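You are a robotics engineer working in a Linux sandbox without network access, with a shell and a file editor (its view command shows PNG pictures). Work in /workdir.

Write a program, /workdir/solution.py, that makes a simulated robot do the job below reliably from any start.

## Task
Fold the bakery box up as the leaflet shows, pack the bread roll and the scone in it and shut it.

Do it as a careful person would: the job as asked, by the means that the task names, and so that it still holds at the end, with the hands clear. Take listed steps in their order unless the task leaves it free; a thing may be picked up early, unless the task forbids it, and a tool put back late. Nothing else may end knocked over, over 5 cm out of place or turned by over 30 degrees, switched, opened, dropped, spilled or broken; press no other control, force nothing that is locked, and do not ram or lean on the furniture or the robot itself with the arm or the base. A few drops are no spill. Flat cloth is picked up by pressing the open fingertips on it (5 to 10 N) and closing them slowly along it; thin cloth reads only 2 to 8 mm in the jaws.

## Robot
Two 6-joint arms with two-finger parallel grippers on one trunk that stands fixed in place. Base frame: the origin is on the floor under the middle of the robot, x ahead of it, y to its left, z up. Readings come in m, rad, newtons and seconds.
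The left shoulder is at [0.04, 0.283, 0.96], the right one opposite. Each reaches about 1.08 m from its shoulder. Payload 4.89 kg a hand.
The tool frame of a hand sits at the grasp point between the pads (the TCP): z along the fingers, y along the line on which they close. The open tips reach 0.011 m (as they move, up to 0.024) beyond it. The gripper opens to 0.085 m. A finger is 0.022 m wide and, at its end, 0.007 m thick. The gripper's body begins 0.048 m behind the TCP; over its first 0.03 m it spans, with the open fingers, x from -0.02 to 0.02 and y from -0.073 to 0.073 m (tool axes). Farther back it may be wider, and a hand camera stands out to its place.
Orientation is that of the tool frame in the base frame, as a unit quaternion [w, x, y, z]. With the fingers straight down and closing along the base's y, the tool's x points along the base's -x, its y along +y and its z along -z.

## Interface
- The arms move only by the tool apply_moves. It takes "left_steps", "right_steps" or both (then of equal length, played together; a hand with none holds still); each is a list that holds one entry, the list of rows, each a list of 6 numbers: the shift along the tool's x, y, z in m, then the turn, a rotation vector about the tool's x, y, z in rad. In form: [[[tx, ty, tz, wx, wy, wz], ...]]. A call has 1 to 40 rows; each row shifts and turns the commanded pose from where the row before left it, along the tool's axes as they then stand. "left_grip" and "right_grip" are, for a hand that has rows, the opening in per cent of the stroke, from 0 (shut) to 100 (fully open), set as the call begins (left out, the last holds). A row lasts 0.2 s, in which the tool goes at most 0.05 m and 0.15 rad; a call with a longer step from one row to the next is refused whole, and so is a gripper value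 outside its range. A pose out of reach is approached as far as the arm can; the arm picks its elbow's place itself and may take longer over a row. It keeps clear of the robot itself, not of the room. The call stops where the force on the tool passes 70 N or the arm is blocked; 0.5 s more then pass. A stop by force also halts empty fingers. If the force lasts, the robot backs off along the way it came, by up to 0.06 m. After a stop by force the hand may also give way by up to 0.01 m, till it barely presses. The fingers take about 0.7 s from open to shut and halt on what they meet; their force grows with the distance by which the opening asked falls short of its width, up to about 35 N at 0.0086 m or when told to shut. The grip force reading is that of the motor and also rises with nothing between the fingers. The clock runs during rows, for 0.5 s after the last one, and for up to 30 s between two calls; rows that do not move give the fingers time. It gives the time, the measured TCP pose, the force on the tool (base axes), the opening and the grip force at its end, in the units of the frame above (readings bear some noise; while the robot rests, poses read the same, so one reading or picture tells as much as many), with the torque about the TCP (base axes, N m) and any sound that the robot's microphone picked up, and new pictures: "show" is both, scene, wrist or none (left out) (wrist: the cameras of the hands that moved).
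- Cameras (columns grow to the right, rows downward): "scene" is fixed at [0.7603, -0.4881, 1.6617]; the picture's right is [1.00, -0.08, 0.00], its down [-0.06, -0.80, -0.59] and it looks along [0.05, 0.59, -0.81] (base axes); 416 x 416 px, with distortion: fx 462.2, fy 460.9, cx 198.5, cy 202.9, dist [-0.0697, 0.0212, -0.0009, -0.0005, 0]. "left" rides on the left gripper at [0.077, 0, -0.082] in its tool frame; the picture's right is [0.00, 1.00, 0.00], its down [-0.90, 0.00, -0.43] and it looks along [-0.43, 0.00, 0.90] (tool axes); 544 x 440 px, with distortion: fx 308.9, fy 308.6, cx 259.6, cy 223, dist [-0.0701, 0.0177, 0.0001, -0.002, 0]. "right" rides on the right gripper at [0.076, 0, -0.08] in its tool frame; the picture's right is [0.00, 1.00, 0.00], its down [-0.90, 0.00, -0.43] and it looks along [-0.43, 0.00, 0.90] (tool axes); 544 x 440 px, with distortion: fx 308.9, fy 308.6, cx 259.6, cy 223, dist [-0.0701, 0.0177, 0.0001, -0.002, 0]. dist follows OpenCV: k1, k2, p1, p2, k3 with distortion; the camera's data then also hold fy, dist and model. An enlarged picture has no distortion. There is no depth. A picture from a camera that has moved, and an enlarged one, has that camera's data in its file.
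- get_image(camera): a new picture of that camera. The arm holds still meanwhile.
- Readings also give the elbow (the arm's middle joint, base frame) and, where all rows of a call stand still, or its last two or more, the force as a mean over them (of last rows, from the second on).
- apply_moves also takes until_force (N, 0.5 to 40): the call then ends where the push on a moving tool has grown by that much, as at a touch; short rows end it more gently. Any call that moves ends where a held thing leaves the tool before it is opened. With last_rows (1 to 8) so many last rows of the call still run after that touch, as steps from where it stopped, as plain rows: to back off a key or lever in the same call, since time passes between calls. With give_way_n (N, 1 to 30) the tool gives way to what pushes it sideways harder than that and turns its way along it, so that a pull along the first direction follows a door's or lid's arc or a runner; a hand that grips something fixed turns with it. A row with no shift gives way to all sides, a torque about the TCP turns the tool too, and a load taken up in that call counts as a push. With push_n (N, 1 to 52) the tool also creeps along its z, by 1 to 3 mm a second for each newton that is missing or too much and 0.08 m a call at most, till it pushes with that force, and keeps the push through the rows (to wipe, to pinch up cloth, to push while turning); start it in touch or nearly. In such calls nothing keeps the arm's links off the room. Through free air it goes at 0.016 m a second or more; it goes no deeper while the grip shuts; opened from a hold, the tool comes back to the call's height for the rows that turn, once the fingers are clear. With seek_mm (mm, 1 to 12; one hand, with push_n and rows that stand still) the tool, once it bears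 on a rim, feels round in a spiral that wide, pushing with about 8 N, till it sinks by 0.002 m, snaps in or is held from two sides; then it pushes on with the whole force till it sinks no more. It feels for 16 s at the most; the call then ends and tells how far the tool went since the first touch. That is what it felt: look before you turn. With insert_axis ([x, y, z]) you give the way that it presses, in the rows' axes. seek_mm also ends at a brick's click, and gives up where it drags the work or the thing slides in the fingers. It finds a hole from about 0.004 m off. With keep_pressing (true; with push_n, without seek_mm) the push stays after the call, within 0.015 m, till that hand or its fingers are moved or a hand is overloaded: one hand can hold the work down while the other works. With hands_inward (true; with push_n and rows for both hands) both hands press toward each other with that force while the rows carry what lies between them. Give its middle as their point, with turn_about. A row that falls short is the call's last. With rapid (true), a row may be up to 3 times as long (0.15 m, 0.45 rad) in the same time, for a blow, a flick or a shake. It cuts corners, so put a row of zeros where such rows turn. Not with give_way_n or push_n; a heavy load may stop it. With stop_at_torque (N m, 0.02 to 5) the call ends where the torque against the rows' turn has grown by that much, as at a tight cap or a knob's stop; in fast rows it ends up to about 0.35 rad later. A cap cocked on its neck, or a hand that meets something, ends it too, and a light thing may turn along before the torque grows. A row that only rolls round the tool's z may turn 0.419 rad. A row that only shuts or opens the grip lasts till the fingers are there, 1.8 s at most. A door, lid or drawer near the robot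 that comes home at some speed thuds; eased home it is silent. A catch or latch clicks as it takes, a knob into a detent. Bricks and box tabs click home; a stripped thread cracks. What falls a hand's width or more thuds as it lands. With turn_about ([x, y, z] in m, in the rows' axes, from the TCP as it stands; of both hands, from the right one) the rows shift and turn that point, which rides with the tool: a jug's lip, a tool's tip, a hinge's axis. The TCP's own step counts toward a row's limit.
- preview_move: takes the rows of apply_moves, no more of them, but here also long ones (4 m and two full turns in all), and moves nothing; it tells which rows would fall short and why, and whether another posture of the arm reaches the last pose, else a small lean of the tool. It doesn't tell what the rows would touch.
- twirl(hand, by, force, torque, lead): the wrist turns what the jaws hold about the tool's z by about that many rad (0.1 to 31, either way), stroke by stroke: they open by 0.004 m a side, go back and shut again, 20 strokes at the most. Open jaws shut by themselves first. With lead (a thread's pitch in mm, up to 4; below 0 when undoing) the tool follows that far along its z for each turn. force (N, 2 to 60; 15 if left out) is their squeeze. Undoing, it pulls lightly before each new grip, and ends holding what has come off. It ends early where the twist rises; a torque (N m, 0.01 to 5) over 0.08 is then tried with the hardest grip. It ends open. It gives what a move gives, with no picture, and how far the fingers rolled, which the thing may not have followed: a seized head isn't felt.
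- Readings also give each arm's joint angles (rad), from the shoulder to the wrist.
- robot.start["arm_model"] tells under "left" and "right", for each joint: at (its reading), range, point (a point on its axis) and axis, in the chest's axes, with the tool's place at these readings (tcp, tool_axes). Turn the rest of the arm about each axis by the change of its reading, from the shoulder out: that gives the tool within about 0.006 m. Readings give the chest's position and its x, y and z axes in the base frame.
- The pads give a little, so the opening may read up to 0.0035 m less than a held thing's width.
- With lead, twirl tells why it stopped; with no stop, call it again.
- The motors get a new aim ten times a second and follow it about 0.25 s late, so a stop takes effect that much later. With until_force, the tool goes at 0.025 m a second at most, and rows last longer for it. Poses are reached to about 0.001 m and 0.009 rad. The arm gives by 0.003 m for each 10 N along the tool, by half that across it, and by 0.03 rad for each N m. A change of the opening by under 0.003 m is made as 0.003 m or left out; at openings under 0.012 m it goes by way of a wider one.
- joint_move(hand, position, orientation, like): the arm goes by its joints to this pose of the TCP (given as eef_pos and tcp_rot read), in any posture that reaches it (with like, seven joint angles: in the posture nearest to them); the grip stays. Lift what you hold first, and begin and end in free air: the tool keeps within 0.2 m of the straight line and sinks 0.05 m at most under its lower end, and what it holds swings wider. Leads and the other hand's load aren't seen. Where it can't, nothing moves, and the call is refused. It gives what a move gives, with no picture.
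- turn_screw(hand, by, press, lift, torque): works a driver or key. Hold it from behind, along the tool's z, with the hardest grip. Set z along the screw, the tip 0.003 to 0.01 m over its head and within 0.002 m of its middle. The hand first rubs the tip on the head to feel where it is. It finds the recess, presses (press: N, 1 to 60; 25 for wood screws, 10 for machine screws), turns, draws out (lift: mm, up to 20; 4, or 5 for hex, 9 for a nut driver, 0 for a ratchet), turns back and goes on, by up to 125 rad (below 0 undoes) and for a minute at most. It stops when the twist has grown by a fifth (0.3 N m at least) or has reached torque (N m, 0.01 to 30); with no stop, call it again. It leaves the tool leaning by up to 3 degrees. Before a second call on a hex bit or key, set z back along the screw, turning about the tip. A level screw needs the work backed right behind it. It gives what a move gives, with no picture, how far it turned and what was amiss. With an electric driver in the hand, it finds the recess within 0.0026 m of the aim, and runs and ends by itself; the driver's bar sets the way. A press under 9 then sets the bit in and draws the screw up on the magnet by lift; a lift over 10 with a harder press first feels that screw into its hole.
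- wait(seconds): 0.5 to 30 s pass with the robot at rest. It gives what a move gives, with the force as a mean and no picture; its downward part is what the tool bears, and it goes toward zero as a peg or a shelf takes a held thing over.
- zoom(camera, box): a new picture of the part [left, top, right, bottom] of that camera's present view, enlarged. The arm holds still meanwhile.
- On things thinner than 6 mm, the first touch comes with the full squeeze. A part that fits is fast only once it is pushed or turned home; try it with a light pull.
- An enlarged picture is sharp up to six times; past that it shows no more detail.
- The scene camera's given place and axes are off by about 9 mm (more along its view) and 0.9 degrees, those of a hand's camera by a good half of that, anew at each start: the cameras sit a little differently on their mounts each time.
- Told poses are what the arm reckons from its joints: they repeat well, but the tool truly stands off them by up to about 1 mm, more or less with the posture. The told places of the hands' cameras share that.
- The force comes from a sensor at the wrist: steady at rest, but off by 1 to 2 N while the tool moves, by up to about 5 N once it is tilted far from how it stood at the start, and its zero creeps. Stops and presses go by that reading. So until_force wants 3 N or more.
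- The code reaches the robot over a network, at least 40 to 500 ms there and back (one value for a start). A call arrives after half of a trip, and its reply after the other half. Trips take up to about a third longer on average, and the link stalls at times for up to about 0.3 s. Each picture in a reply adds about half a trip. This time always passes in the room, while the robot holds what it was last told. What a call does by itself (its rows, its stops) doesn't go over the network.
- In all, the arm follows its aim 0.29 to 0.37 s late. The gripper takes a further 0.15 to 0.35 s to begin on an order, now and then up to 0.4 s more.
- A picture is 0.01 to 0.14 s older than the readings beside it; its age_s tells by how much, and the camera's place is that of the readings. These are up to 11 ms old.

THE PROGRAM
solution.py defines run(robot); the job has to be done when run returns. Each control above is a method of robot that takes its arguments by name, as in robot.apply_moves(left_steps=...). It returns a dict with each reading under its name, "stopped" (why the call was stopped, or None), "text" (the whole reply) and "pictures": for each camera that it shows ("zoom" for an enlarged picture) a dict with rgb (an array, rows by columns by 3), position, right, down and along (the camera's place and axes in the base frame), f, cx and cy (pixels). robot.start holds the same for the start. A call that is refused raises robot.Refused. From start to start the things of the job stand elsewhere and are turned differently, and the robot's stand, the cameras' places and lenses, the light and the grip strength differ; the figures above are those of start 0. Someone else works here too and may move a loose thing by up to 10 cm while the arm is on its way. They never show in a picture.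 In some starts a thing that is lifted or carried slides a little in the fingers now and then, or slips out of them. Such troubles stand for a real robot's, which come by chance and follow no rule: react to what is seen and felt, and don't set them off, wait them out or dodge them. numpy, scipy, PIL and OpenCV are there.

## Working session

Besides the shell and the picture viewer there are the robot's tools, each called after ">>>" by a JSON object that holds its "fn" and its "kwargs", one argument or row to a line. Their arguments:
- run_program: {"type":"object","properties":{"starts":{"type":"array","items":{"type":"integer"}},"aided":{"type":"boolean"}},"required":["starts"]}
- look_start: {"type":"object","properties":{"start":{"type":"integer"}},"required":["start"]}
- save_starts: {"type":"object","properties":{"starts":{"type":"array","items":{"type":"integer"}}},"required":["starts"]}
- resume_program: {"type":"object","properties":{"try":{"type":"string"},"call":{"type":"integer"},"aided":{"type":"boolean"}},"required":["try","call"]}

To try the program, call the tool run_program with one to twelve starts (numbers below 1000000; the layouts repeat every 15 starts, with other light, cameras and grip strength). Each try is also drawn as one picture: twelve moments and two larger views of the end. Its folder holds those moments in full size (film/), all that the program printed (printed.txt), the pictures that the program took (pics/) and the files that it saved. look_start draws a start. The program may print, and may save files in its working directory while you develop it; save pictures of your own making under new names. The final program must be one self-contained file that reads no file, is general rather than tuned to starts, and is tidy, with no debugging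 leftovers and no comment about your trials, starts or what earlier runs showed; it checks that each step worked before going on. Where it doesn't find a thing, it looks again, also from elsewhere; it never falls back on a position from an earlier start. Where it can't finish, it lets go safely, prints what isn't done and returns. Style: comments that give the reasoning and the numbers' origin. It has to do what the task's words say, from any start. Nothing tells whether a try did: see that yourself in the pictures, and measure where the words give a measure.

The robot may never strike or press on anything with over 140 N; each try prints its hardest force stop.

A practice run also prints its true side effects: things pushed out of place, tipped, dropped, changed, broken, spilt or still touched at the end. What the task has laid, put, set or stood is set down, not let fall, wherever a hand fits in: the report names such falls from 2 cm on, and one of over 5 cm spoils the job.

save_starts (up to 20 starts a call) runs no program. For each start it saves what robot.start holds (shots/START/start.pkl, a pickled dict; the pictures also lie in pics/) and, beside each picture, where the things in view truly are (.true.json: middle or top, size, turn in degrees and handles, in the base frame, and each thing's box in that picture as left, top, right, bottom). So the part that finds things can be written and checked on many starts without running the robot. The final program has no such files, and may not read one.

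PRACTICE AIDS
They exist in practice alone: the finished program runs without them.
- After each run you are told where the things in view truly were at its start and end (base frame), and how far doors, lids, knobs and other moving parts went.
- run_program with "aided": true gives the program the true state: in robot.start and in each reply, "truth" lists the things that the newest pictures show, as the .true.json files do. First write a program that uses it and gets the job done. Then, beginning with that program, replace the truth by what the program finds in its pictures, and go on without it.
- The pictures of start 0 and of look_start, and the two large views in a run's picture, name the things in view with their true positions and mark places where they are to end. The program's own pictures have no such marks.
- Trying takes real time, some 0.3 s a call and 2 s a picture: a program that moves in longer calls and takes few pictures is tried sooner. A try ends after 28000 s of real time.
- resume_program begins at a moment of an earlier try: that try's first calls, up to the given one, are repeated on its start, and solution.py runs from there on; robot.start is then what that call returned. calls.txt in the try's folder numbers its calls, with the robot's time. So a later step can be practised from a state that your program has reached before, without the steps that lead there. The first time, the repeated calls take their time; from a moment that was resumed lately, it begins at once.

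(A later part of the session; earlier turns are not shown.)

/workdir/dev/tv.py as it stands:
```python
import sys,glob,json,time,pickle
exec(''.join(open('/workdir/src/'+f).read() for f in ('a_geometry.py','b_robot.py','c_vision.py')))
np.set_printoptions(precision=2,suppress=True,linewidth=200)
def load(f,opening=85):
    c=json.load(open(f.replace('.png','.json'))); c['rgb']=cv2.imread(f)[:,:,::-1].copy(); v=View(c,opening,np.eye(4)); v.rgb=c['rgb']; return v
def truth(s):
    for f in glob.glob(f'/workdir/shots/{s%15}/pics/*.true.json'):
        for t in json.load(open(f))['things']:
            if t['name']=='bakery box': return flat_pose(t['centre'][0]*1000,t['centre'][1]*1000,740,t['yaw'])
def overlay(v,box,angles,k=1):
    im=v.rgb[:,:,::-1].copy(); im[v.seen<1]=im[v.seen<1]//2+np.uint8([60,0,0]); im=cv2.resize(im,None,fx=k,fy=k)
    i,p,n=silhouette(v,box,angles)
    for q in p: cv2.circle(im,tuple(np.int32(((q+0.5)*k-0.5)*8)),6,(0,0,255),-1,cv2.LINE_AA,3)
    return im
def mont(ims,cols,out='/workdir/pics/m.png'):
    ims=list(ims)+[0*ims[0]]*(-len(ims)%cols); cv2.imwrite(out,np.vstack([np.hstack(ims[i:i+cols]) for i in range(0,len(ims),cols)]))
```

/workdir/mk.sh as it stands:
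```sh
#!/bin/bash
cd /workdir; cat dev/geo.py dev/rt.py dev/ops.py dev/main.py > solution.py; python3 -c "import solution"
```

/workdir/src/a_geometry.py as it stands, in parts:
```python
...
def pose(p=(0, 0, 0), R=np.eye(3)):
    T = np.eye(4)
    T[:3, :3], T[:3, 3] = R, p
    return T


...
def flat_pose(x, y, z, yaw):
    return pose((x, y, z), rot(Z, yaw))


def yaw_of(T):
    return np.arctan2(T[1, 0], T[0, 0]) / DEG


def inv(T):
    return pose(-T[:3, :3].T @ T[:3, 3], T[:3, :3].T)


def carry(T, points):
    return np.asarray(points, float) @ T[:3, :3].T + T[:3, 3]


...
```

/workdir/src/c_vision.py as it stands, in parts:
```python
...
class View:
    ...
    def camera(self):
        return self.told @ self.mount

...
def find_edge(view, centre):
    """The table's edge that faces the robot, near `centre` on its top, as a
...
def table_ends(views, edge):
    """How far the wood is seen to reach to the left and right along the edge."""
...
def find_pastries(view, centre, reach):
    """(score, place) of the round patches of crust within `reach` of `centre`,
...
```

```bash
cd /workdir; cat dev/main.py; sed -n 60,125p dev/rt.py; ls runs/030_start14 runs/030_start14/pics | head -40; cat runs/030_start14/pics/$(ls runs/030_start14/pics | grep true | head -1) | head -60
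```

```text
CAMP=np.array([77,0,-82.]); CAMR=frame([-0.43,0,0.9],x=[0,1,0])
def eye(at,height,yaw=0,tilt=0):
    """tool pose in base frame whose camera looks at `at` from height; yaw of the picture"""
    Rc=rot([0,0,1],yaw)@rot([0,1,0],-tilt)@frame([0,0,-1],x=[0,1,0])
    R=Rc@CAMR.T; p=np.array(at,float)-Rc[:,2]*height
    return pose(p-R@CAMP,R)
def run(robot):
    import pickle
    b=Bot(robot); pics=[]
    def shot(h,tag):
        r=b.note(robot.get_image(camera=HAND[h])); p=r['pictures'][HAND[h]]
        pics.append(dict(tag=tag,h=h,pic=p,tool=b.base(h),q=b.last[HAND[h]+'_joint angles'],truth=dict(b.truth)))
        print(tag,h,[k for k in p],np.round(np.array(b.last[HAND[h]+'_joint angles'])/D))
    b.go({h:shift(b.aim(h),z=1150-b.aim(h)[2,3]) for h in HAND},grip={-1:85,1:85})
    b.travel({-1:eye([620,150,740],520),1:eye([660,-300,740],520)},hold=3)
    shot(-1,'wide'); shot(1,'wide')
    B=b.truebox(); c=ap(B,[0,50,0])
    park={-1:eye([480,380,740],480),1:eye([480,-330,740],480)}
    for h in (1,-1):
        b.travel({-h:park[-h]})
        for yaw,ht,tilt in ((0,430,0),(-70,430,0),(70,430,0),(0,400,25)):
            at=c+rot([0,0,1],yaw)@[45,0,0]
            b.travel({h:eye(at,ht,yaw,tilt)},hold=3); shot(h,'cal')
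        b.travel({h:park[h]})
    pickle.dump(pics,open('survey.pkl','wb'))
    def aim(s,h): return np.linalg.inv(s.B)@s.C[h]
    def F(s,h): return s.B[:3,:3].T@np.array(s.last.get(HAND[h]+'_mean force',s.last[HAND[h]+'_contact_force']))
    def W(s,h): return s.last[HAND[h]+'_gripper_width']*1000
    def go(s,paths,step=40,turn=0.13,grip={},hold=0,**kw):
        paths={h:[s.B@T for T in (p if isinstance(p,list) else [p])] for h,p in paths.items()}
        n=max(len(p) for p in paths.values())
        cur={h:s.C[h] for h in paths}; seq={h:[] for h in paths}
        for i in range(n):
            tg={h:p[min(i,len(p)-1)] for h,p in paths.items()}
            k=1
            for h in paths:
                d,a=gap(cur[h],tg[h]); k=max(k,int(np.ceil(d/step)),int(np.ceil(a/turn)))
            for h in paths:
                seq[h]+=[interp(cur[h],tg[h],(j+1)/k) for j in range(k)]; cur[h]=tg[h]
        for h in paths: seq[h]+=[cur[h]]*hold
        N=len(seq[h]); i=0
        while i<N:
            a=dict(kw)
            if i+40<N: a.pop('show',None)
            for h in paths:
                P=[s.C[h]]+seq[h][i:i+40]; s.C[h]=P[-1]
                a[HAND[h]+'_steps']=[[row(P[j],P[j+1]) for j in range(len(P)-1)]]
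                if h in grip: a[HAND[h]+'_grip']=grip[h]/0.85
            rep=s.note(s.r.apply_moves(**a))
            if rep['stopped']:
                idle={h:s.aim(h) for h in HAND if h not in paths}
                for h in HAND: s.C[h]=s.base(h)
                if 'left the tool' in rep['stopped']:
                    print('   (left the tool)')
                    i+=int(rep['stopped'].split('row ')[1].split()[0])-1
                    Bi=np.linalg.inv(s.B)
                    return s.go({**idle,**{h:[Bi@T for T in seq[h][i:]] for h in paths}},step+1,turn+0.01,grip,0,**kw)
                if 'as much as was asked' not in rep['stopped']: print('   stopped:',rep['stopped'])
                break
            i+=40
        for h in paths:
            d,a=gap(s.base(h),s.C[h])
            if (d>4 and np.linalg.norm(s.F(h))<4) or a>0.04: print('   OFF',h,round(d,1),round(a,3),[l for l in rep['text'].split(chr(10)) if ': [' not in l and len(l)>40])
            if d>40: raise SystemExit('off')
        return rep
    def travel(s,goals,**kw):
        out={}
        for h,T in goals.items():
            A=s.arm[h]; q0=np.array(s.last[HAND[h]+'_joint angles'])[Arm.J]; q1,e=A.ik(s.B@T,q0)
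            if e>1 or abs(q1[5])>3.04: print('   travel: bad ik',h,q1,e)
            T0=s.aim(h); n=max(1,int(np.abs(q1-q0)[3:].max()/0.5)+1)
            out[h]=(T0,T,q0,q1,n)
        n=max(o[4] for o in out.values()); Ri=s.B[:3,:3].T
        return s.go({h:[pose(T0[:3,3]+(T[:3,3]-T0[:3,3])*k/n,Ri@s.arm[h].fk(q0+(q1-q0)*k/n)[:3,:3]) for k in range(1,n)]+[T] for h,(T0,T,q0,q1,_) in out.items()},**kw)
    def expect(s,**k): pass
    def grip(s,h,w,hold=4,**kw): return s.go({h:s.aim(h)},grip={h:w},hold=hold,**kw)
    def wait(s,t): return s.note(s.r.wait(seconds=t))
    def truebox(s):
        b=s.truth['bakery box']
        return pose([b['centre'][0]*1000,b['centre'][1]*1000,740],rot([0,0,1],b['yaw']))
    def angles(s):
        return {short(k[11:]):v['now'] for k,v in s.truth.items() if 'now' in v}
    def rep(s,tag,*hs):
        bx=s.truth['bakery box']; c=ap(np.linalg.inv(s.B),np.array(bx['centre'])*1000)
        f=lambda v,n=1:' '.join('%.*f'%(n,x) for x in v)
        t=''.join(' %s[%s] F[%s] w%.1f'%(HAND[h][0].upper(),f(ap(s.T(h),[0,0,ext(s.W(h))]),0),f(s.F(h)),s.W(h)) for h in hs)
        print(tag+t,'|',' '.join('%s%.0f'%(k,v) for k,v in sorted(s.angles().items()) if abs(v)>1.6 and not (k[1:] in ('be','fe','ow','iw','wt') and abs(v-90)<2)),'| box',f(c,0),'y%.0f'%(bx['yaw']-np.arctan2(s.B[1,0],s.B[0,0])/D),'t%s'%bx['tilt'],flush=True)
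    def snap(s,half=190,at=(0,20,50)):
        c=s.r.start.get('pictures',{}).get('scene') or __import__('pickle').load(open('/workdir/shots/14/start.pkl','rb'))['pictures']['scene']
        d=ap(s.B,at)/1000-c['position']; z=d@c['along']; u=c['cx']+c['f']*(d@c['right'])/z; v=c['cy']+c['f']*(d@c['down'])/z; r=c['f']*half/1000/z
        s.note(s.r.zoom(camera='scene',box=[int(max(0,u-r)),int(max(0,v-r)),int(min(415,u+r)),int(min(415,v+r))]))
runs/030_start14:
calls.txt
film
film.png
flap.pkl
packed.pkl
pics
printed.txt
solution.py
wings.pkl

runs/030_start14/pics:
182_right.json
182_right.png
194_right.json
194_right.png
200_right.json
200_right.png
203_right.json
203_right.png
216_right.json
216_right.png
221_right.json
221_right.png
271_zoom.json
271_zoom.png
282_zoom.json
282_zoom.pngcat: runs/030_start14/pics/: Is a directory
```

```bash
cd /workdir; cat dev/chk.py; ls runs | tail -15; cat runs/030_start14/calls.txt | tail -5; tail -20 runs/030_start14/printed.txt
```

```text
import pickle,sys
sys.path.insert(0,'/workdir/dev')
from geo import *
def gboxes(w):
    e=ext(w); h=w/2; o=np.interp(w,[0,85],[62,76]); B={}
    for s,n in ((-1,'-'),(1,'+')):
        f=lambda x,y0,y1,z0,z1:((-x,min(s*y0,s*y1),z0),(x,max(s*y0,s*y1),z1))
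        B['pad'+n]=f(11,h,h+7,e-38,e); B['back'+n]=f(7,h+7,h+13,e-44,e-6); B['knuck'+n]=f(14,h,h+32,e-58,e-44)
        B['mid'+n]=f(20,h*0.5,(h+32+o)/2,-58,e-58); B['coup'+n]=f(20,0,o,-90,-55)
    B['palm']=((-20,-43,-78),(20,43,-50)); B['body']=((-36,-43,-103),(36,43,-78)); B['cyl']=((-37.5,-37.5,-200),(37.5,37.5,-103))
    B['wrist']=((-40,-40,-300),(40,40,-190))
    B['sbox']=((-56,-18,-122),(-33,18,-86)); B['cam']=((63,-22,-118),(97,22,-82)); B['arm']=((30,-15,-125),(70,15,-100))
    return {k:np.array(v,float) for k,v in B.items()}
def _samp(poly):
    p=np.array(poly,np.float32); out=[]
    for a,b in zip(p,np.roll(p,-1,0)):
        n=int(np.linalg.norm(b-a)/2)+1; out+=[a+(b-a)*k/n for k in range(n)]
    for x in np.arange(p[:,0].min(),p[:,0].max(),3):
        for y in np.arange(p[:,1].min(),p[:,1].max(),3):
            if cv2.pointPolygonTest(p,(float(x),float(y)),False)>0: out.append((x,y))
    o=np.array(out); return np.c_[o,0*o[:,0]]
SAMP={k:_samp(v[3]) for k,v in PANELS.items()}
def sdf(P,b):
    q=np.abs(P-b.mean(0))-(b[1]-b[0])/2
def bpts(b,n=5):
    g=np.stack(np.meshgrid(*[np.linspace(b[0,i],b[1,i],n) for i in range(3)]),-1).reshape(-1,3); return g
def clear(T,w,a,edge=-15,other=None,lim=10,Tb=np.eye(4)):
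    F=folded(a); I=np.linalg.inv(T); G=gboxes(w); out=[]
    for k in PANELS:
        P=ap(I@Tb@F[k],SAMP[k]); d={g:sdf(P,b).min()-MID for g,b in G.items()}
        g=min(d,key=d.get)
        if d[g]<lim: out.append((d[g],k,g))
    d={}
    for g,b in G.items():
        P=ap(T,bpts(b)); q=np.c_[edge-P[:,1],P[:,2]]
        d[g]=(np.linalg.norm(np.maximum(q,0),axis=1)+np.minimum(q.max(1),0)).min()
    g=min(d,key=d.get)
    if d[g]<lim: out.append((d[g],'TABLE',g))
    if other is not None:
        d={}
        for g2,b2 in gboxes(other[1]).items():
            P=ap(I@other[0],bpts(b2))
            for g,b in G.items(): d[g+'/'+g2]=sdf(P,b).min()
        g=min(d,key=d.get)
        if d[g]<40: out.append((d[g],'HAND',g))
    return sorted(out)
def say(o): return ' '.join('%s:%s %.0f'%(k,g,d) for d,k,g in o)
class Arm:
    J=[0,1,3,4,5,6]
    def __init__(s,start,h):
        m=start['arm_model'][h]; c=np.array(start['chest position'])
        s.at=np.array(m['at'])[s.J]; s.rng=np.array(m['range'])[s.J]
        s.pt=(np.array(m['point'])[s.J]+c)*1000; s.ax=np.array([unit(a) for a in np.array(m['axis'])[s.J]])
        s.T0=pose((np.array(m['tcp'])+c)*1000,frame(m['tool_axes'][2],y=m['tool_axes'][1]))
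    def links(s,q):
        M=np.eye(4); out=[]
        Rs=Rot.from_rotvec(s.ax*(q-s.at)[:,None]).as_matrix()
        for R,p in zip(Rs,s.pt):
            M=M@pose(p-R@p,R); out.append(M)
        return out
    def fk(s,q): return s.links(q)[-1]@s.T0
    def pts(s,q): return np.array([ap(M,p) for M,p in zip(s.links(q),s.pt)])
    def ik(s,T,q=None,it=80):
        q=(s.at if q is None else q).copy()
        for _ in range(it):
            L=s.links(q); E=L[-1]@s.T0
            e=np.r_[T[:3,3]-E[:3,3],300*Rot.from_matrix(T[:3,:3]@E[:3,:3].T).as_rotvec()]
            if np.linalg.norm(e)<0.1: break
            a=np.array([M[:3,:3]@x for M,x in zip(L,s.ax)]); p=np.array([ap(M,x) for M,x in zip(L,s.pt)])
            Jm=np.r_[np.cross(a,E[:3,3]-p).T,300*a.T]
            d=Jm.T@np.linalg.solve(Jm@Jm.T+100*np.eye(6),e)
            q=q+d*min(1,0.3/np.abs(d).max()); q[:5]=np.clip(q[:5],s.rng[:5,0],s.rng[:5,1])
        return q,np.linalg.norm(e)
ST=pickle.load(open('/workdir/shots/14/start.pkl','rb'))
ARM={h:Arm(ST,h) for h in ('left','right')}
SITES={'near':pose([427,30,740],rot([0,0,1],-90)),'mid':pose([560,20,740],rot([0,0,1],-90)),'far':pose([670,0,740],rot([0,0,1],-90)),
       'diag':pose([620,15,740],rot([0,0,1],-45))}
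def reach(h,Ts,sites=SITES):
    """joint ranges used along a path, per site"""
    for n,B in sites.items():
        q=None; Q=[]; E=0; Z=[]; K=[]
        for T in Ts:
            q,e=ARM[h].ik(B@T,q)
            if not Q: q[5]=(q[5]+np.pi)%(2*np.pi)-np.pi
            Q.append(q); E=max(E,e); Z.append(ARM[h].pts(q)[3:,2].min()-740); K.append(keepout(h,B@T,q))
        Q=np.array(Q)/D
        bad=E>1 or np.abs(Q[:,5]).max()>170 or np.abs(np.sin(Q[:,4]*D)).min()<0.35 or Q[:,2].max()>158 or Q[:,2].min()<20 or min(K)[0]<15
        print('   %-4s %s err%.0f'%(n,'BAD' if bad else 'ok ',E),' '.join('q%d %.0f..%.0f'%(i+1,Q[:,i].min(),Q[:,i].max()) for i in range(6)),'wristz %.0f body %.0f out %.0f'%(min(Z),min(K)[0],max(k[1] for k in K)))
def draw(items,a,out,Tb=np.eye(4),views=((0,0),(90,0),(0,90),(35,25)),sc=1.1):
    """orthographic wire views; items = [(T,w)]"""
    ims=[]; F=folded(a)
    for az,el in views:
        V=rot([1,0,0],el-90)@rot([0,0,1],-az); im=np.full((440,520,3),255,np.uint8)
        pr=lambda P:np.int32(((P-[0,30,70])@V.T)[:,:2]*[sc,-sc]+[260,220])
        for k,v in PANELS.items(): cv2.polylines(im,[pr(ap(Tb@F[k],np.c_[v[3],np.zeros(len(v[3]))]))],True,(0,120,200),1,cv2.LINE_AA)
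        for i,(T,w) in enumerate(items):
            for b in gboxes(w).values():
                cv2.polylines(im,[cv2.convexHull(pr(ap(T,bpts(b,2))))],True,[(200,0,0),(0,150,0),(0,0,200),(0,0,0)][i%4],1,cv2.LINE_AA)
        ims.append(im)
    cv2.imwrite(out,np.vstack([np.hstack(ims[i:i+2]) for i in range(0,len(ims),2)]))
def solve(h,T):
    q,e=ARM[h].ik(T); q[5]=(q[5]+np.pi)%(2*np.pi)-np.pi; return q,e
def spheres(h,T,w,q=None):
    q,e=ARM[h].ik(T,q); P=ARM[h].pts(q); W=ap(T,[0,0,-242]); out=[]
    def seg(n,a,b,r):
        k=int(np.linalg.norm(b-a)/15)+2
        out.extend((n,a+(b-a)*t,r) for t in np.linspace(0,1,k))
    seg('fore',P[2],P[3],38); seg('w1',P[3]+(P[3]-P[4])*0.16,P[4],40); seg('w2',P[4]+(P[4]-W)*0.1,W+(W-P[4])*0.1,40); seg('w3',ap(T,[0,0,-262]),ap(T,[0,0,-125]),40)
    for g,b in gboxes(w).items():
        if g not in ('cyl','wrist'): out.extend((g,p,0) for p in ap(T,bpts(b,4)))
    return [o[0] for o in out],np.array([o[1] for o in out]),np.array([o[2] for o in out]),q
def arms(TL,wl,TR,wr,sites=SITES):
    s=''
    for n,B in sites.items():
        a,Pa,ra,_=spheres('left',B@TL,wl); b,Pb,rb,_=spheres('right',B@TR,wr)
        d=np.linalg.norm(Pa[:,None]-Pb[None],axis=2)-ra[:,None]-rb[None]; i,j=np.unravel_index(d.argmin(),d.shape)
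        s+=' %s %.0f %s/%s'%(n,d.min(),a[i],b[j])
    return s

def keepout(h,T,q,w=0):
    n,P,r,_=spheres(h,T,w,q); r=np.where(r>0,r+35,0); d=np.c_[P[:,0]-160,P[:,2]-780]
    out=(P[:,1]*(1 if h=='left' else -1)+np.maximum(r-35,0))[P[:,0]>200].max()
    return (np.linalg.norm(np.maximum(d,0),axis=1)+np.minimum(d.max(1),0)-r).min(),out
027_start14
028_start14
029_start14
030_start14
031_start14
032_start14
033_start14
035_start0
035_start1
035_start2
035_start3
035_start4
035_start5
035_start6
035_start7
232 572.4 s apply_moves
233 574.2 s apply_moves
234 576.0 s apply_moves
235 586.6 s wait
236 586.7 s zoom
llw 163 L[-46 36 113] F[-0.5 -2.1 -1.2] w0.0 | B90 F89 lbe89 lfe89 liw89 llw158 low90 lwt91 rbe89 rfe89 riw91 rlw96 row90 rwt89 | box 0 3 1 y0 t0
 70 L[-92 27 112] F[0.4 -1.6 -0.9] w0.0 | B90 F89 lbe89 lfe89 liw89 llw93 low90 lwt91 rbe89 rfe89 riw91 rlw96 row90 rwt89 | box 0 3 1 y0 t0
== saved wings t=509.4
rim L[-86 -9 53] F[-1.0 -4.2 17.5] w51.2 | B90 F90 lbe90 lfe90 liw89 llw93 low90 lwt91 rbe89 rfe89 riw91 rlw96 row90 rwt89 | box 0 3 1 y0 t0
flap R[25 89 145] F[0.6 0.1 7.1] w1.9 | B88 F90 lbe90 lfe90 lid-25 liw89 llw93 low90 lwt91 rbe89 rfe89 riw91 rlw96 row90 rwt89 tuck110 | box 2 5 1 y1 t0
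flap back R[25 70 162] F[2.4 0.5 3.4] w1.9 | B90 F90 lbe90 lfe90 lid-15 liw89 llw93 low90 lwt91 rbe89 rfe89 riw91 rlw96 row90 rwt89 tuck61 | box 2 5 1 y1 t0
flap free R[25 35 196] F[0.1 -0.3 0.4] w30.0 | B90 F90 lbe90 lfe90 lid-9 liw89 llw93 low90 lwt91 rbe89 rfe89 riw91 rlw96 row90 rwt89 tuck60 | box 2 5 1 y1 t0
== saved flap t=536.1
behind R[20 149 132] F[0.1 0.3 -0.4] w40.0 | B90 F90 lbe90 lfe90 lid-9 liw89 llw93 low90 lwt91 rbe89 rfe89 riw91 rlw96 row90 rwt89 tuck60 | box 2 5 1 y1 t0
wipe R[20 45 131] F[0.8 1.3 -0.4] w40.0 | B91 F90 lbe90 lfe90 lid17 liw89 llw93 low90 lwt91 rbe89 rfe89 riw91 rlw96 row90 rwt89 tuck60 | box 10 -9 2 y-10 t0
over R[20 -17 116] F[0.1 0.2 -0.8] w40.0 | B91 F90 lbe90 lfe89 lid8 liw89 llw93 low90 lwt91 rbe89 rfe89 riw91 rlw96 row90 rwt89 tuck60 | box -4 -87 1 y-37 t0
cupped R[20 -12 99] F[0.3 -0.1 0.3] w40.0 | B91 F90 lbe90 lfe89 lid21 liw89 llw93 low90 lwt91 rbe89 rfe89 riw91 rlw96 row90 rwt89 tuck64 | box -3 -87 1 y-39 t0
entered R[20 -22 76] F[1.0 0.1 1.5] w40.0 | B91 F90 lbe90 lfe89 lid30 liw89 llw93 low90 lwt91 rbe89 rfe89 riw91 rlw96 row90 rwt89 tuck63 | box -11 -115 1 y-59 t0
   !! heard: thud
opened R[20 -44 77] F[0.3 -0.3 -0.4] w70.1 | B91 F90 lbe90 lfe89 lid20 liw89 llw93 low90 lwt91 rbe90 rfe89 riw91 rlw96 row90 rwt89 tuck63 | box -21 -134 1 y-70 t0
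shut R[20 -50 55] F[-0.1 -0.1 -0.6] w70.1 | B91 F90 lbe90 lfe89 lid20 liw89 llw93 low90 lwt91 rbe90 rfe89 riw91 rlw96 row90 rwt89 tuck63 | box -27 -137 1 y-68 t0
pressed R[20 -50 53] F[-0.2 0.4 0.6] w70.1 | B91 F90 lbe90 lfe89 lid20 liw89 llw93 low90 lwt91 rbe90 rfe89 riw91 rlw96 row90 rwt89 tuck63 | box -28 -137 1 y-68 t0
dwelt R[20 -50 53] F[0.1 0.4 0.1] w69.6 | B91 F90 lbe90 lfe89 lid20 liw89 llw93 low90 lwt91 rbe90 rfe89 riw91 rlw96 row90 rwt89 tuck63 | box -28 -137 1 y-68 t0
released R[20 -50 93] F[0.5 -0.3 -0.8] w70.1 | B91 F90 lbe90 lfe89 lid20 liw89 llw93 low90 lwt91 rbe90 rfe89 riw91 rlw96 row90 rwt89 tuck63 | box -28 -137 1 y-68 t0
end | B91 F90 lbe90 lfe89 lid20 liw89 llw93 low90 lwt91 rbe90 rfe89 riw91 rlw96 row90 rwt89 tuck63 | box -28 -137 1 y-68 t0
```

```bash
cd /workdir; sed -n 1,58p dev/rt.py; cat shots/14/pics/*scene*.true.json | python3 -c "
import json,sys
d=json.load(sys.stdin)
for k,v in d.items():
    if k!='things': print(k,v)
for t in d['things'][:9]: print(t)
"; cat runs/033_start14/printed.txt | tail -14; head -c 600 runs/033_start14/calls.txt
```

```text
def row(A,B):
    M=np.linalg.inv(A)@B
    return [float(v) for v in np.r_[M[:3,3]/1000,Rot.from_matrix(M[:3,:3]).as_rotvec()]]
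class Arm:
    J=[0,1,3,4,5,6]
    def __init__(s,start,h):
        m=start['arm_model'][h]; c=np.array(start['chest position'])
        s.at=np.array(m['at'])[s.J]; s.rng=np.array(m['range'])[s.J]
        s.pt=(np.array(m['point'])[s.J]+c)*1000; s.ax=np.array([unit(a) for a in np.array(m['axis'])[s.J]])
        s.T0=pose((np.array(m['tcp'])+c)*1000,frame(m['tool_axes'][2],y=m['tool_axes'][1]))
    def links(s,q):
        M=np.eye(4); out=[]
        Rs=Rot.from_rotvec(s.ax*(q-s.at)[:,None]).as_matrix()
        for R,p in zip(Rs,s.pt):
            M=M@pose(p-R@p,R); out.append(M)
        return out
    def fk(s,q): return s.links(q)[-1]@s.T0
    def ik(s,T,q,it=80):
        q=q.copy()
        for _ in range(it):
            L=s.links(q); E=L[-1]@s.T0
            e=np.r_[T[:3,3]-E[:3,3],300*Rot.from_matrix(T[:3,:3]@E[:3,:3].T).as_rotvec()]
            if np.linalg.norm(e)<0.1: break
            a=np.array([M[:3,:3]@x for M,x in zip(L,s.ax)]); p=np.array([ap(M,x) for M,x in zip(L,s.pt)])
            Jm=np.r_[np.cross(a,E[:3,3]-p).T,300*a.T]
            d=Jm.T@np.linalg.solve(Jm@Jm.T+100*np.eye(6),e)
            q=q+d*min(1,0.3/np.abs(d).max()); q[:5]=np.clip(q[:5],s.rng[:5,0],s.rng[:5,1]); q[5]=(q[5]+np.pi)%(2*np.pi)-np.pi
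        return q,np.linalg.norm(e)
HAND={-1:'left',1:'right'}
SH={'front wall':'F','back wall':'B','lid':'lid','tuck flap':'tuck'}
def short(k): return SH.get(k) or ''.join(w[0] for w in k.split())
class Bot:
    """hands are -1 (left), +1 (right); poses in mm, box frame s.B"""
    def __init__(s,robot):
        s.r=robot; s.last=robot.start; s.truth={}; s.keys=set(robot.start); s.B=np.eye(4); s.w={}
        st=robot.start if 'arm_model' in robot.start else __import__('pickle').load(open('/workdir/shots/14/start.pkl','rb'))
        s.arm={h:Arm(st,HAND[h]) for h in HAND}
        s.note(robot.start); s.C={h:s.base(h) for h in HAND}
        if robot.start['time_s']>0.5:
            S=__import__('pickle').load(open('/workdir/dev/state.pkl','rb')); s.C=S['C']; s.B=S['B']; s.truth={**S['truth'],**s.truth}
    def save(s,name):
        __import__('pickle').dump({'C':s.C,'B':s.B,'truth':s.truth},open(name+'.pkl','wb'))
        print('== saved',name,'t=%.1f'%s.last['time_s'])
    def note(s,rep):
        if 'left_eef_pos' in rep: s.last=rep
        t=rep.get('truth')
        if t:
            for th in (t['things'] if isinstance(t,dict) else t): s.truth[th['name']]=th
        for l in rep.get('text','').split('\n'):
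            if any(k in l.lower() for k in ('click','thud','crack','sound','heard','slip','microph')): print('   !!',l[:200])
        for k in rep:
            if k not in s.keys: s.keys.add(k); s.keys_new(k,rep)
        return rep
    def keys_new(s,k,rep):
        if not any(x in k for x in ('mean force','stopped in row','joints allow','times;')): print('   key',k,str(rep[k])[:80])
    def base(s,h):
        q=s.last[HAND[h]+'_tcp_rot']
        return pose(np.array(s.last[HAND[h]+'_eef_pos'])*1000,Rot.from_quat([q[1],q[2],q[3],q[0]]).as_matrix())
time_s 0.0
{'name': 'bakery box', 'centre': [0.537, 0.013, 0.741], 'size': [0.161, 0.102, 0.002], 'yaw': -83.0, 'tilt': 0, 'foot_top_z': [0.74, 0.742], 'box': [87, 219, 158, 264]}
{'name': 'bread roll', 'centre': [0.679, -0.282, 0.768], 'size': [0.057, 0.057, 0.036], 'yaw': -90.0, 'tilt': 0, 'foot_top_z': [0.75, 0.786], 'box': [241, 191, 265, 213]}
{'name': 'bakery box inside', 'top': [0.541, 0.014, 0.742], 'size': [0.122, 0.076], 'yaw': -83.0}
{'name': 'scone', 'centre': [0.679, -0.378, 0.768], 'size': [0.052, 0.053, 0.037], 'yaw': -90.0, 'tilt': 0, 'foot_top_z': [0.75, 0.787], 'box': [282, 195, 305, 218]}
{'name': 'bakery box left wall top', 'centre': [0.521, 0.149, 0.741], 'moves': 'turns', 'axis': [0.99, 0.12, 0.0], 'pivot': [0.521, 0.147, 0.741], 'now': -0.0, 'shut_open': [90.0, 0.0], 'box': [62, 220, 70, 259]}
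{'name': 'bakery box left outer wall', 'centre': [0.524, 0.12, 0.741], 'moves': 'turns', 'axis': [0.99, 0.12, 0.0], 'pivot': [0.528, 0.093, 0.741], 'now': -0.0, 'shut_open': [90.0, 0.0], 'box': [64, 218, 92, 261]}
{'name': 'bakery box left inner wall', 'centre': [0.517, 0.178, 0.741], 'handles': [[0.515, 0.197, 0.741]], 'moves': 'turns', 'axis': [0.99, 0.12, 0.0], 'pivot': [0.521, 0.152, 0.741], 'now': -0.0, 'shut_open': [90.0, 0.0], 'box': [41, 220, 68, 259]}
{'name': 'bakery box left back ear', 'centre': [0.601, 0.122, 0.741], 'handles': [[0.595, 0.138, 0.741]], 'moves': 'turns', 'axis': [0.99, 0.12, 0.0], 'pivot': [0.606, 0.1, 0.741], 'now': 0.0, 'shut_open': [90.0, 0.0], 'box': [74, 199, 96, 219]}
{'name': 'bakery box left front ear', 'centre': [0.45, 0.104, 0.741], 'handles': [[0.451, 0.121, 0.741]], 'moves': 'turns', 'axis': [0.99, 0.12, 0.0], 'pivot': [0.45, 0.081, 0.741], 'now': -0.0, 'shut_open': [90.0, 0.0], 'box': [66, 261, 87, 283]}
start L[-86 -9 53] F[-1.9 -0.1 3.5] w49.2 | B90 F90 lid-9 llw93 rlw96 tuck60 | box 2 5 1 y1 t0
behind R[20 144 132] F[0.2 -0.2 -0.2] w30.0 L[-86 -9 52] F[-0.7 -2.2 17.8] w50.8 | B90 F90 lid-9 llw93 rlw96 tuck60 | box 0 0 1 y0 t0
wipe R[20 39 131] F[0.4 1.2 -0.5] w29.5 L[-86 -9 52] F[-0.9 -2.2 17.7] w50.8 | B91 F90 lid23 llw93 rlw96 tuck60 | box 1 0 2 y0 t0
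over R[20 -21 116] F[0.5 0.1 -0.1] w30.0 | B91 F90 lid44 llw93 rlw96 tuck67 | box 1 0 1 y0 t0
cupped R[20 -22 99] F[-0.1 -2.7 2.0] w30.4 L[-86 -9 52] F[0.2 -2.1 17.2] w50.8 | B91 F90 lid56 llw93 rlw96 tuck107 | box 1 0 1 y0 t0
entering R[20 -28 83] F[-0.1 -2.8 2.3] w30.4 | B91 F90 lid68 llw93 rlw96 tuck106 | box 1 0 1 y0 t0
entered R[21 -32 72] F[-0.1 -2.3 1.8] w30.4 | B91 F90 lid76 llw93 rlw96 tuck104 | box 1 0 1 y0 t0
shut R[20 -38 55] F[0.0 -0.2 1.0] w30.0 | B91 F90 lid90 llw93 rlw96 tuck89 | box 1 0 1 y0 t0
pressed R[20 -38 53] F[1.1 -1.3 2.8] w30.0 | B91 F90 lid92 llw93 rlw96 tuck88 | box 1 0 1 y0 t0
dwelt R[20 -38 53] F[1.1 -1.3 2.7] w30.0 | B91 F90 lid92 llw93 rlw96 tuck88 | box 1 0 1 y0 t0
released R[20 -38 92] F[-0.0 -0.1 -0.9] w30.0 | B91 F90 lid92 llw93 rlw96 tuck88 | box 1 0 1 y0 t0
end | B91 F90 lid92 llw93 rlw96 tuck88 | box 1 0 1 y0 t0
1 2.2 s apply_moves
2 4.7 s apply_moves
3 8.8 s apply_moves
4 9.8 s apply_moves
5 10.8 s apply_moves
6 11.9 s apply_moves
7 13.7 s apply_moves
8 14.9 s apply_moves
9 15.8 s apply_moves
10 16.9 s apply_moves
11 18.2 s apply_moves
12 21.1 s apply_moves
13 24.9 s apply_moves
14 26.1 s apply_moves
15 31.0 s apply_moves
16 33.6 s apply_moves
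17 35.9 s apply_moves
18 38.1 s apply_moves
19 40.3 s apply_moves
20 42.3 s apply_moves
21 47.9 s wait
22 50.3 s apply_moves
23 51.6 s apply_moves
24 52.5 s apply_moves
25 53.6 s apply_moves
26 57.6 s apply_moves
27 60.9 s apply_moves
28 64.0 s apply_moves
29 6
```

```bash
cd /workdir
time python3 dev/mock2.py 14c
```

```text
== 14  [425.  13.] -90 1 [462.  13.] -90 1 t 712 calls 311
    look  Rwall -1:@57.33
    bring_to drag  R>base -4:pad-@240.232.200 R>TABLE -5:pad+@528.232.199 R>F -3:pad-@240.232.200 R>lid -12:sbox@528.232.200 R>B 2:mid+@528.232.200
    bring_to drag feel_table  R>base -3:pad+@240.232.196 R>TABLE -2:pad-@240.232.196
    back_wall press  R>base -4:pad-@355.263.255 R>F 2:back-@355.263.255 R>TABLE -8:pad-@355.277.255
    back_wall  R>base -4:pad-@355.268 R>TABLE -7:pad+@355.268 R>F -5:knuck-@355.265 L>B -0:pad+@355.275 L>TABLE -0:pad+@355.275 L>lid 1:pad+@355.275 L>llw -3:mid-@355.282 L>lbe 4:pad+@355.282
    back_wall swing  arms -3:pad+/pad+@355.278.250 L>B 4:pad+@355.278.250 L>TABLE 5:pad+@355.278.250
    front_wall  R>F -4:pad+@357.292
    front_wall press  L>base -3:pad+@357.290.255 L>TABLE -7:pad+@357.290.255 L>low -0:back+@357.290.255
    front_wall swing  R>F -4:pad-@357.293.250
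    hold_side press  L>low -3:pad+@367.300.255 L>base -4:pad-@367.300.255 L>TABLE -7:pad+@360.300.255 R>row -3:pad-@360.300.255 R>base -4:pad+@360.300.255 R>TABLE -8:pad+@360.300.255 R>rfe 6:mid-@360.300.255 L>llw 2:knuck-@367.300.254 L>lfe 6:mid+@367.300.255 R>rwt 4:mid-@372.300.255 R>riw 4:mid+@372.300.255
    ear  R>rbe -4:pad+@361.306 R>rlw -7:mid+@361.306 R>rfe 0:pad+@362.306 L>lbe -4:pad+@361.306 L>llw -7:mid-@361.306 L>lfe 0:pad-@362.306
    ear swing  R>rbe -4:pad-@361.307.250 R>rlw 1:mid+@361.307.250 R>rfe -4:pad+@362.307.250 L>lbe -4:pad-@361.307.250 L>llw 1:mid-@361.307.250 L>lfe -4:pad+@362.307.250
      L>lwt 2:pad-@517 L>low 2:pad-@517 L>liw 5:pad-@517 L>lfe 5:pad-@517
    straighten swing  L>llw -16:coup-@366.322.250 L>B -4:pad-@366.322.250 L>lid -13:mid-@366.322.250 L>tuck -2:coup-@366.322.250 R>F -4:pad-@369.322.250
    side_wall  R>TABLE 6:mid-@373.333 R>riw -4:pad+@373.336 R>rfe 3:pad-@373.344 R>rbe 3:pad-@373.344 L>TABLE 6:mid+@373.333 L>liw -4:pad-@373.336 L>lbe 3:pad+@373.344 L>lfe 3:pad+@373.344
    side_wall press  R>rwt -3:pad-@373.350.255 R>riw -3:pad+@373.350.255 R>row -3:pad-@373.350.255 L>liw -3:pad-@373.350.255 L>lwt -3:pad+@373.350.255 L>low -3:pad+@373.350.255
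    pack  R>lid 2:sbox@523.431 R>lwt 3:knuck+@523.431 R>liw 3:knuck+@523.431 R>low 3:knuck+@523.431 R>riw 2:back-@523.433 R>rwt 2:back-@523.433 R>row 3:knuck-@523.431
    hold_lid  L>tuck -8:knuck+@507.448 L>lid 1:pad+@507.448 R>tuck -5:knuck-@512.448
    wing  R>rlw -2:pad+@508.456 L>llw -2:pad-@513.456
    wing swing  R>rlw -4:pad+@508.457.250 L>llw -4:pad-@513.457.250
    hold_rim  L>lwt -3:pad-@514.471 L>low -3:pad-@514.471 L>liw -0:pad+@514.471 L>lfe -2:pad-@514.471 L>lbe 1:pad+@514.471 L>F 5:back-@514.471
    flap  R>tuck -4:pad-@515.479 R>lid -4:pad+@515.479
    tuck  R>tuck -11:mid-@516.493 R>lid -4:pad+@516.492 R>F 1:pad+@516.499
real	1m9.129s
user	1m5.556s
sys	0m3.579s
```

```bash
cd /workdir; cat > /tmp/t1.py <<'E'
exec(open('/workdir/dev/tv.py').read())
EDGES={0:(45,458),4:(45,498),5:(0,500),7:(0,600),8:(0,600),9:(0,650),**{k:(0,550) for k in (1,2,3,6,13)},**{k:(0,400) for k in (10,11,12,14)}}
ims=[]
for s in range(8):
    B=truth(s); a,d=EDGES[s]; E=flat_pose(0,0,740,a-90)@pose(d*Y)
    vs=[load(f'/workdir/runs/035_start{s}/pics/{n}.png') for n in('003_left','004_right')]
    for v in vs:
        t=time.time(); e=find_edge(v,B[:3,3])
        print(s,None if e is None else (carry(inv(E),e[:3,3]).round(1),round(yaw_of(inv(E)@e),2)),'cam depth %.0f'%carry(inv(E),v.camera[:3,3])[1],'%.2fs'%(time.time()-t),[(round(float(sc),2),p.round()) for sc,p in find_pastries(v,np.array([800,-250,770.]),330)])
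    print('   ends',table_ends(vs,E))
    if s in(0,5,7): ims+=[overlay(v,B,{}) for v in vs]
mont(ims,2)
E
python3 /tmp/t1.py
```

```text
0 (array([491.8,   0.3,   0. ]), np.float64(-0.11)) cam depth 86 0.03s []
0 (array([489.3, -25.9,   0. ]), np.float64(-0.28)) cam depth -204 0.02s []
   ends (np.float64(-140.0), np.float64(850.0))
1 (array([-20. ,   2.2,   0. ]), np.float64(0.45)) cam depth 69 0.03s []
1 (array([-20. ,   0.2,   0. ]), np.float64(0.23)) cam depth 110 0.02s [(0.23, array([ 780., -334.,  770.])), (0.17, array([ 874., -310.,  770.])), (0.09, array([ 708., -550.,  770.])), (0.06, array([ 660., -548.,  770.]))]
   ends (np.float64(-600.0), np.float64(580.0))
2 (array([11. , -4.8,  0. ]), np.float64(-0.58)) cam depth 70 0.02s []
2 (array([11. , -1.8,  0. ]), np.float64(0.04)) cam depth 109 0.02s [(0.22, array([ 756., -316.,  770.])), (0.17, array([ 780., -410.,  770.]))]
   ends (np.float64(-540.0), np.float64(630.0))
3 (array([34. ,  4.8,  0. ]), np.float64(-0.1)) cam depth 70 0.02s []
3 (array([34. , -3.5,  0. ]), np.float64(-0.0)) cam depth 109 0.02s [(0.23, array([ 796., -280.,  770.])), (0.16, array([ 862., -354.,  770.])), (0.08, array([ 702., -562.,  770.]))]
   ends (np.float64(-600.0), np.float64(590.0))
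4 (array([445.5,   1.1,   0. ]), np.float64(0.26)) cam depth 47 0.02s []
4 (array([448. ,  -7.5,   0. ]), np.float64(0.58)) cam depth -244 0.02s []
   ends (np.float64(-200.0), np.float64(820.0))
5 (array([26. ,  1.6,  0. ]), np.float64(-0.41)) cam depth 120 0.02s []
5 (array([23. , -0.5,  0. ]), np.float64(-0.51)) cam depth 160 0.02s [(0.19, array([ 802., -374.,  770.])), (0.17, array([ 730., -314.,  770.])), (0.06, array([ 664., -550.,  770.]))]
   ends (np.float64(-590.0), np.float64(580.0))
6 (array([63.,  3.,  0.]), np.float64(-0.37)) cam depth 69 0.02s []
6 (array([65.5, -6.7,  0. ]), np.float64(0.85)) cam depth 110 0.02s [(0.23, array([ 694., -318.,  770.])), (0.18, array([ 786., -354.,  770.])), (0.1, array([ 712., -556.,  770.])), (0.05, array([ 692., -392.,  770.]))]
   ends (np.float64(-600.0), np.float64(590.0))
7 (array([-79. ,   0.1,   0. ]), np.float64(0.2)) cam depth 20 0.02s []
7 (array([-79. ,  -4.4,   0. ]), np.float64(0.24)) cam depth 60 0.02s [(0.21, array([ 790., -356.,  770.])), (0.17, array([ 696., -358.,  770.])), (0.08, array([ 620., -394.,  770.])), (0.08, array([ 712., -554.,  770.])), (0.06, array([ 624., -492.,  770.])), (0.06, array([ 620., -440.,  770.])), (0.06, array([ 664., -550.,  770.]))]
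   ends (np.float64(-610.0), np.float64(590.0))
```

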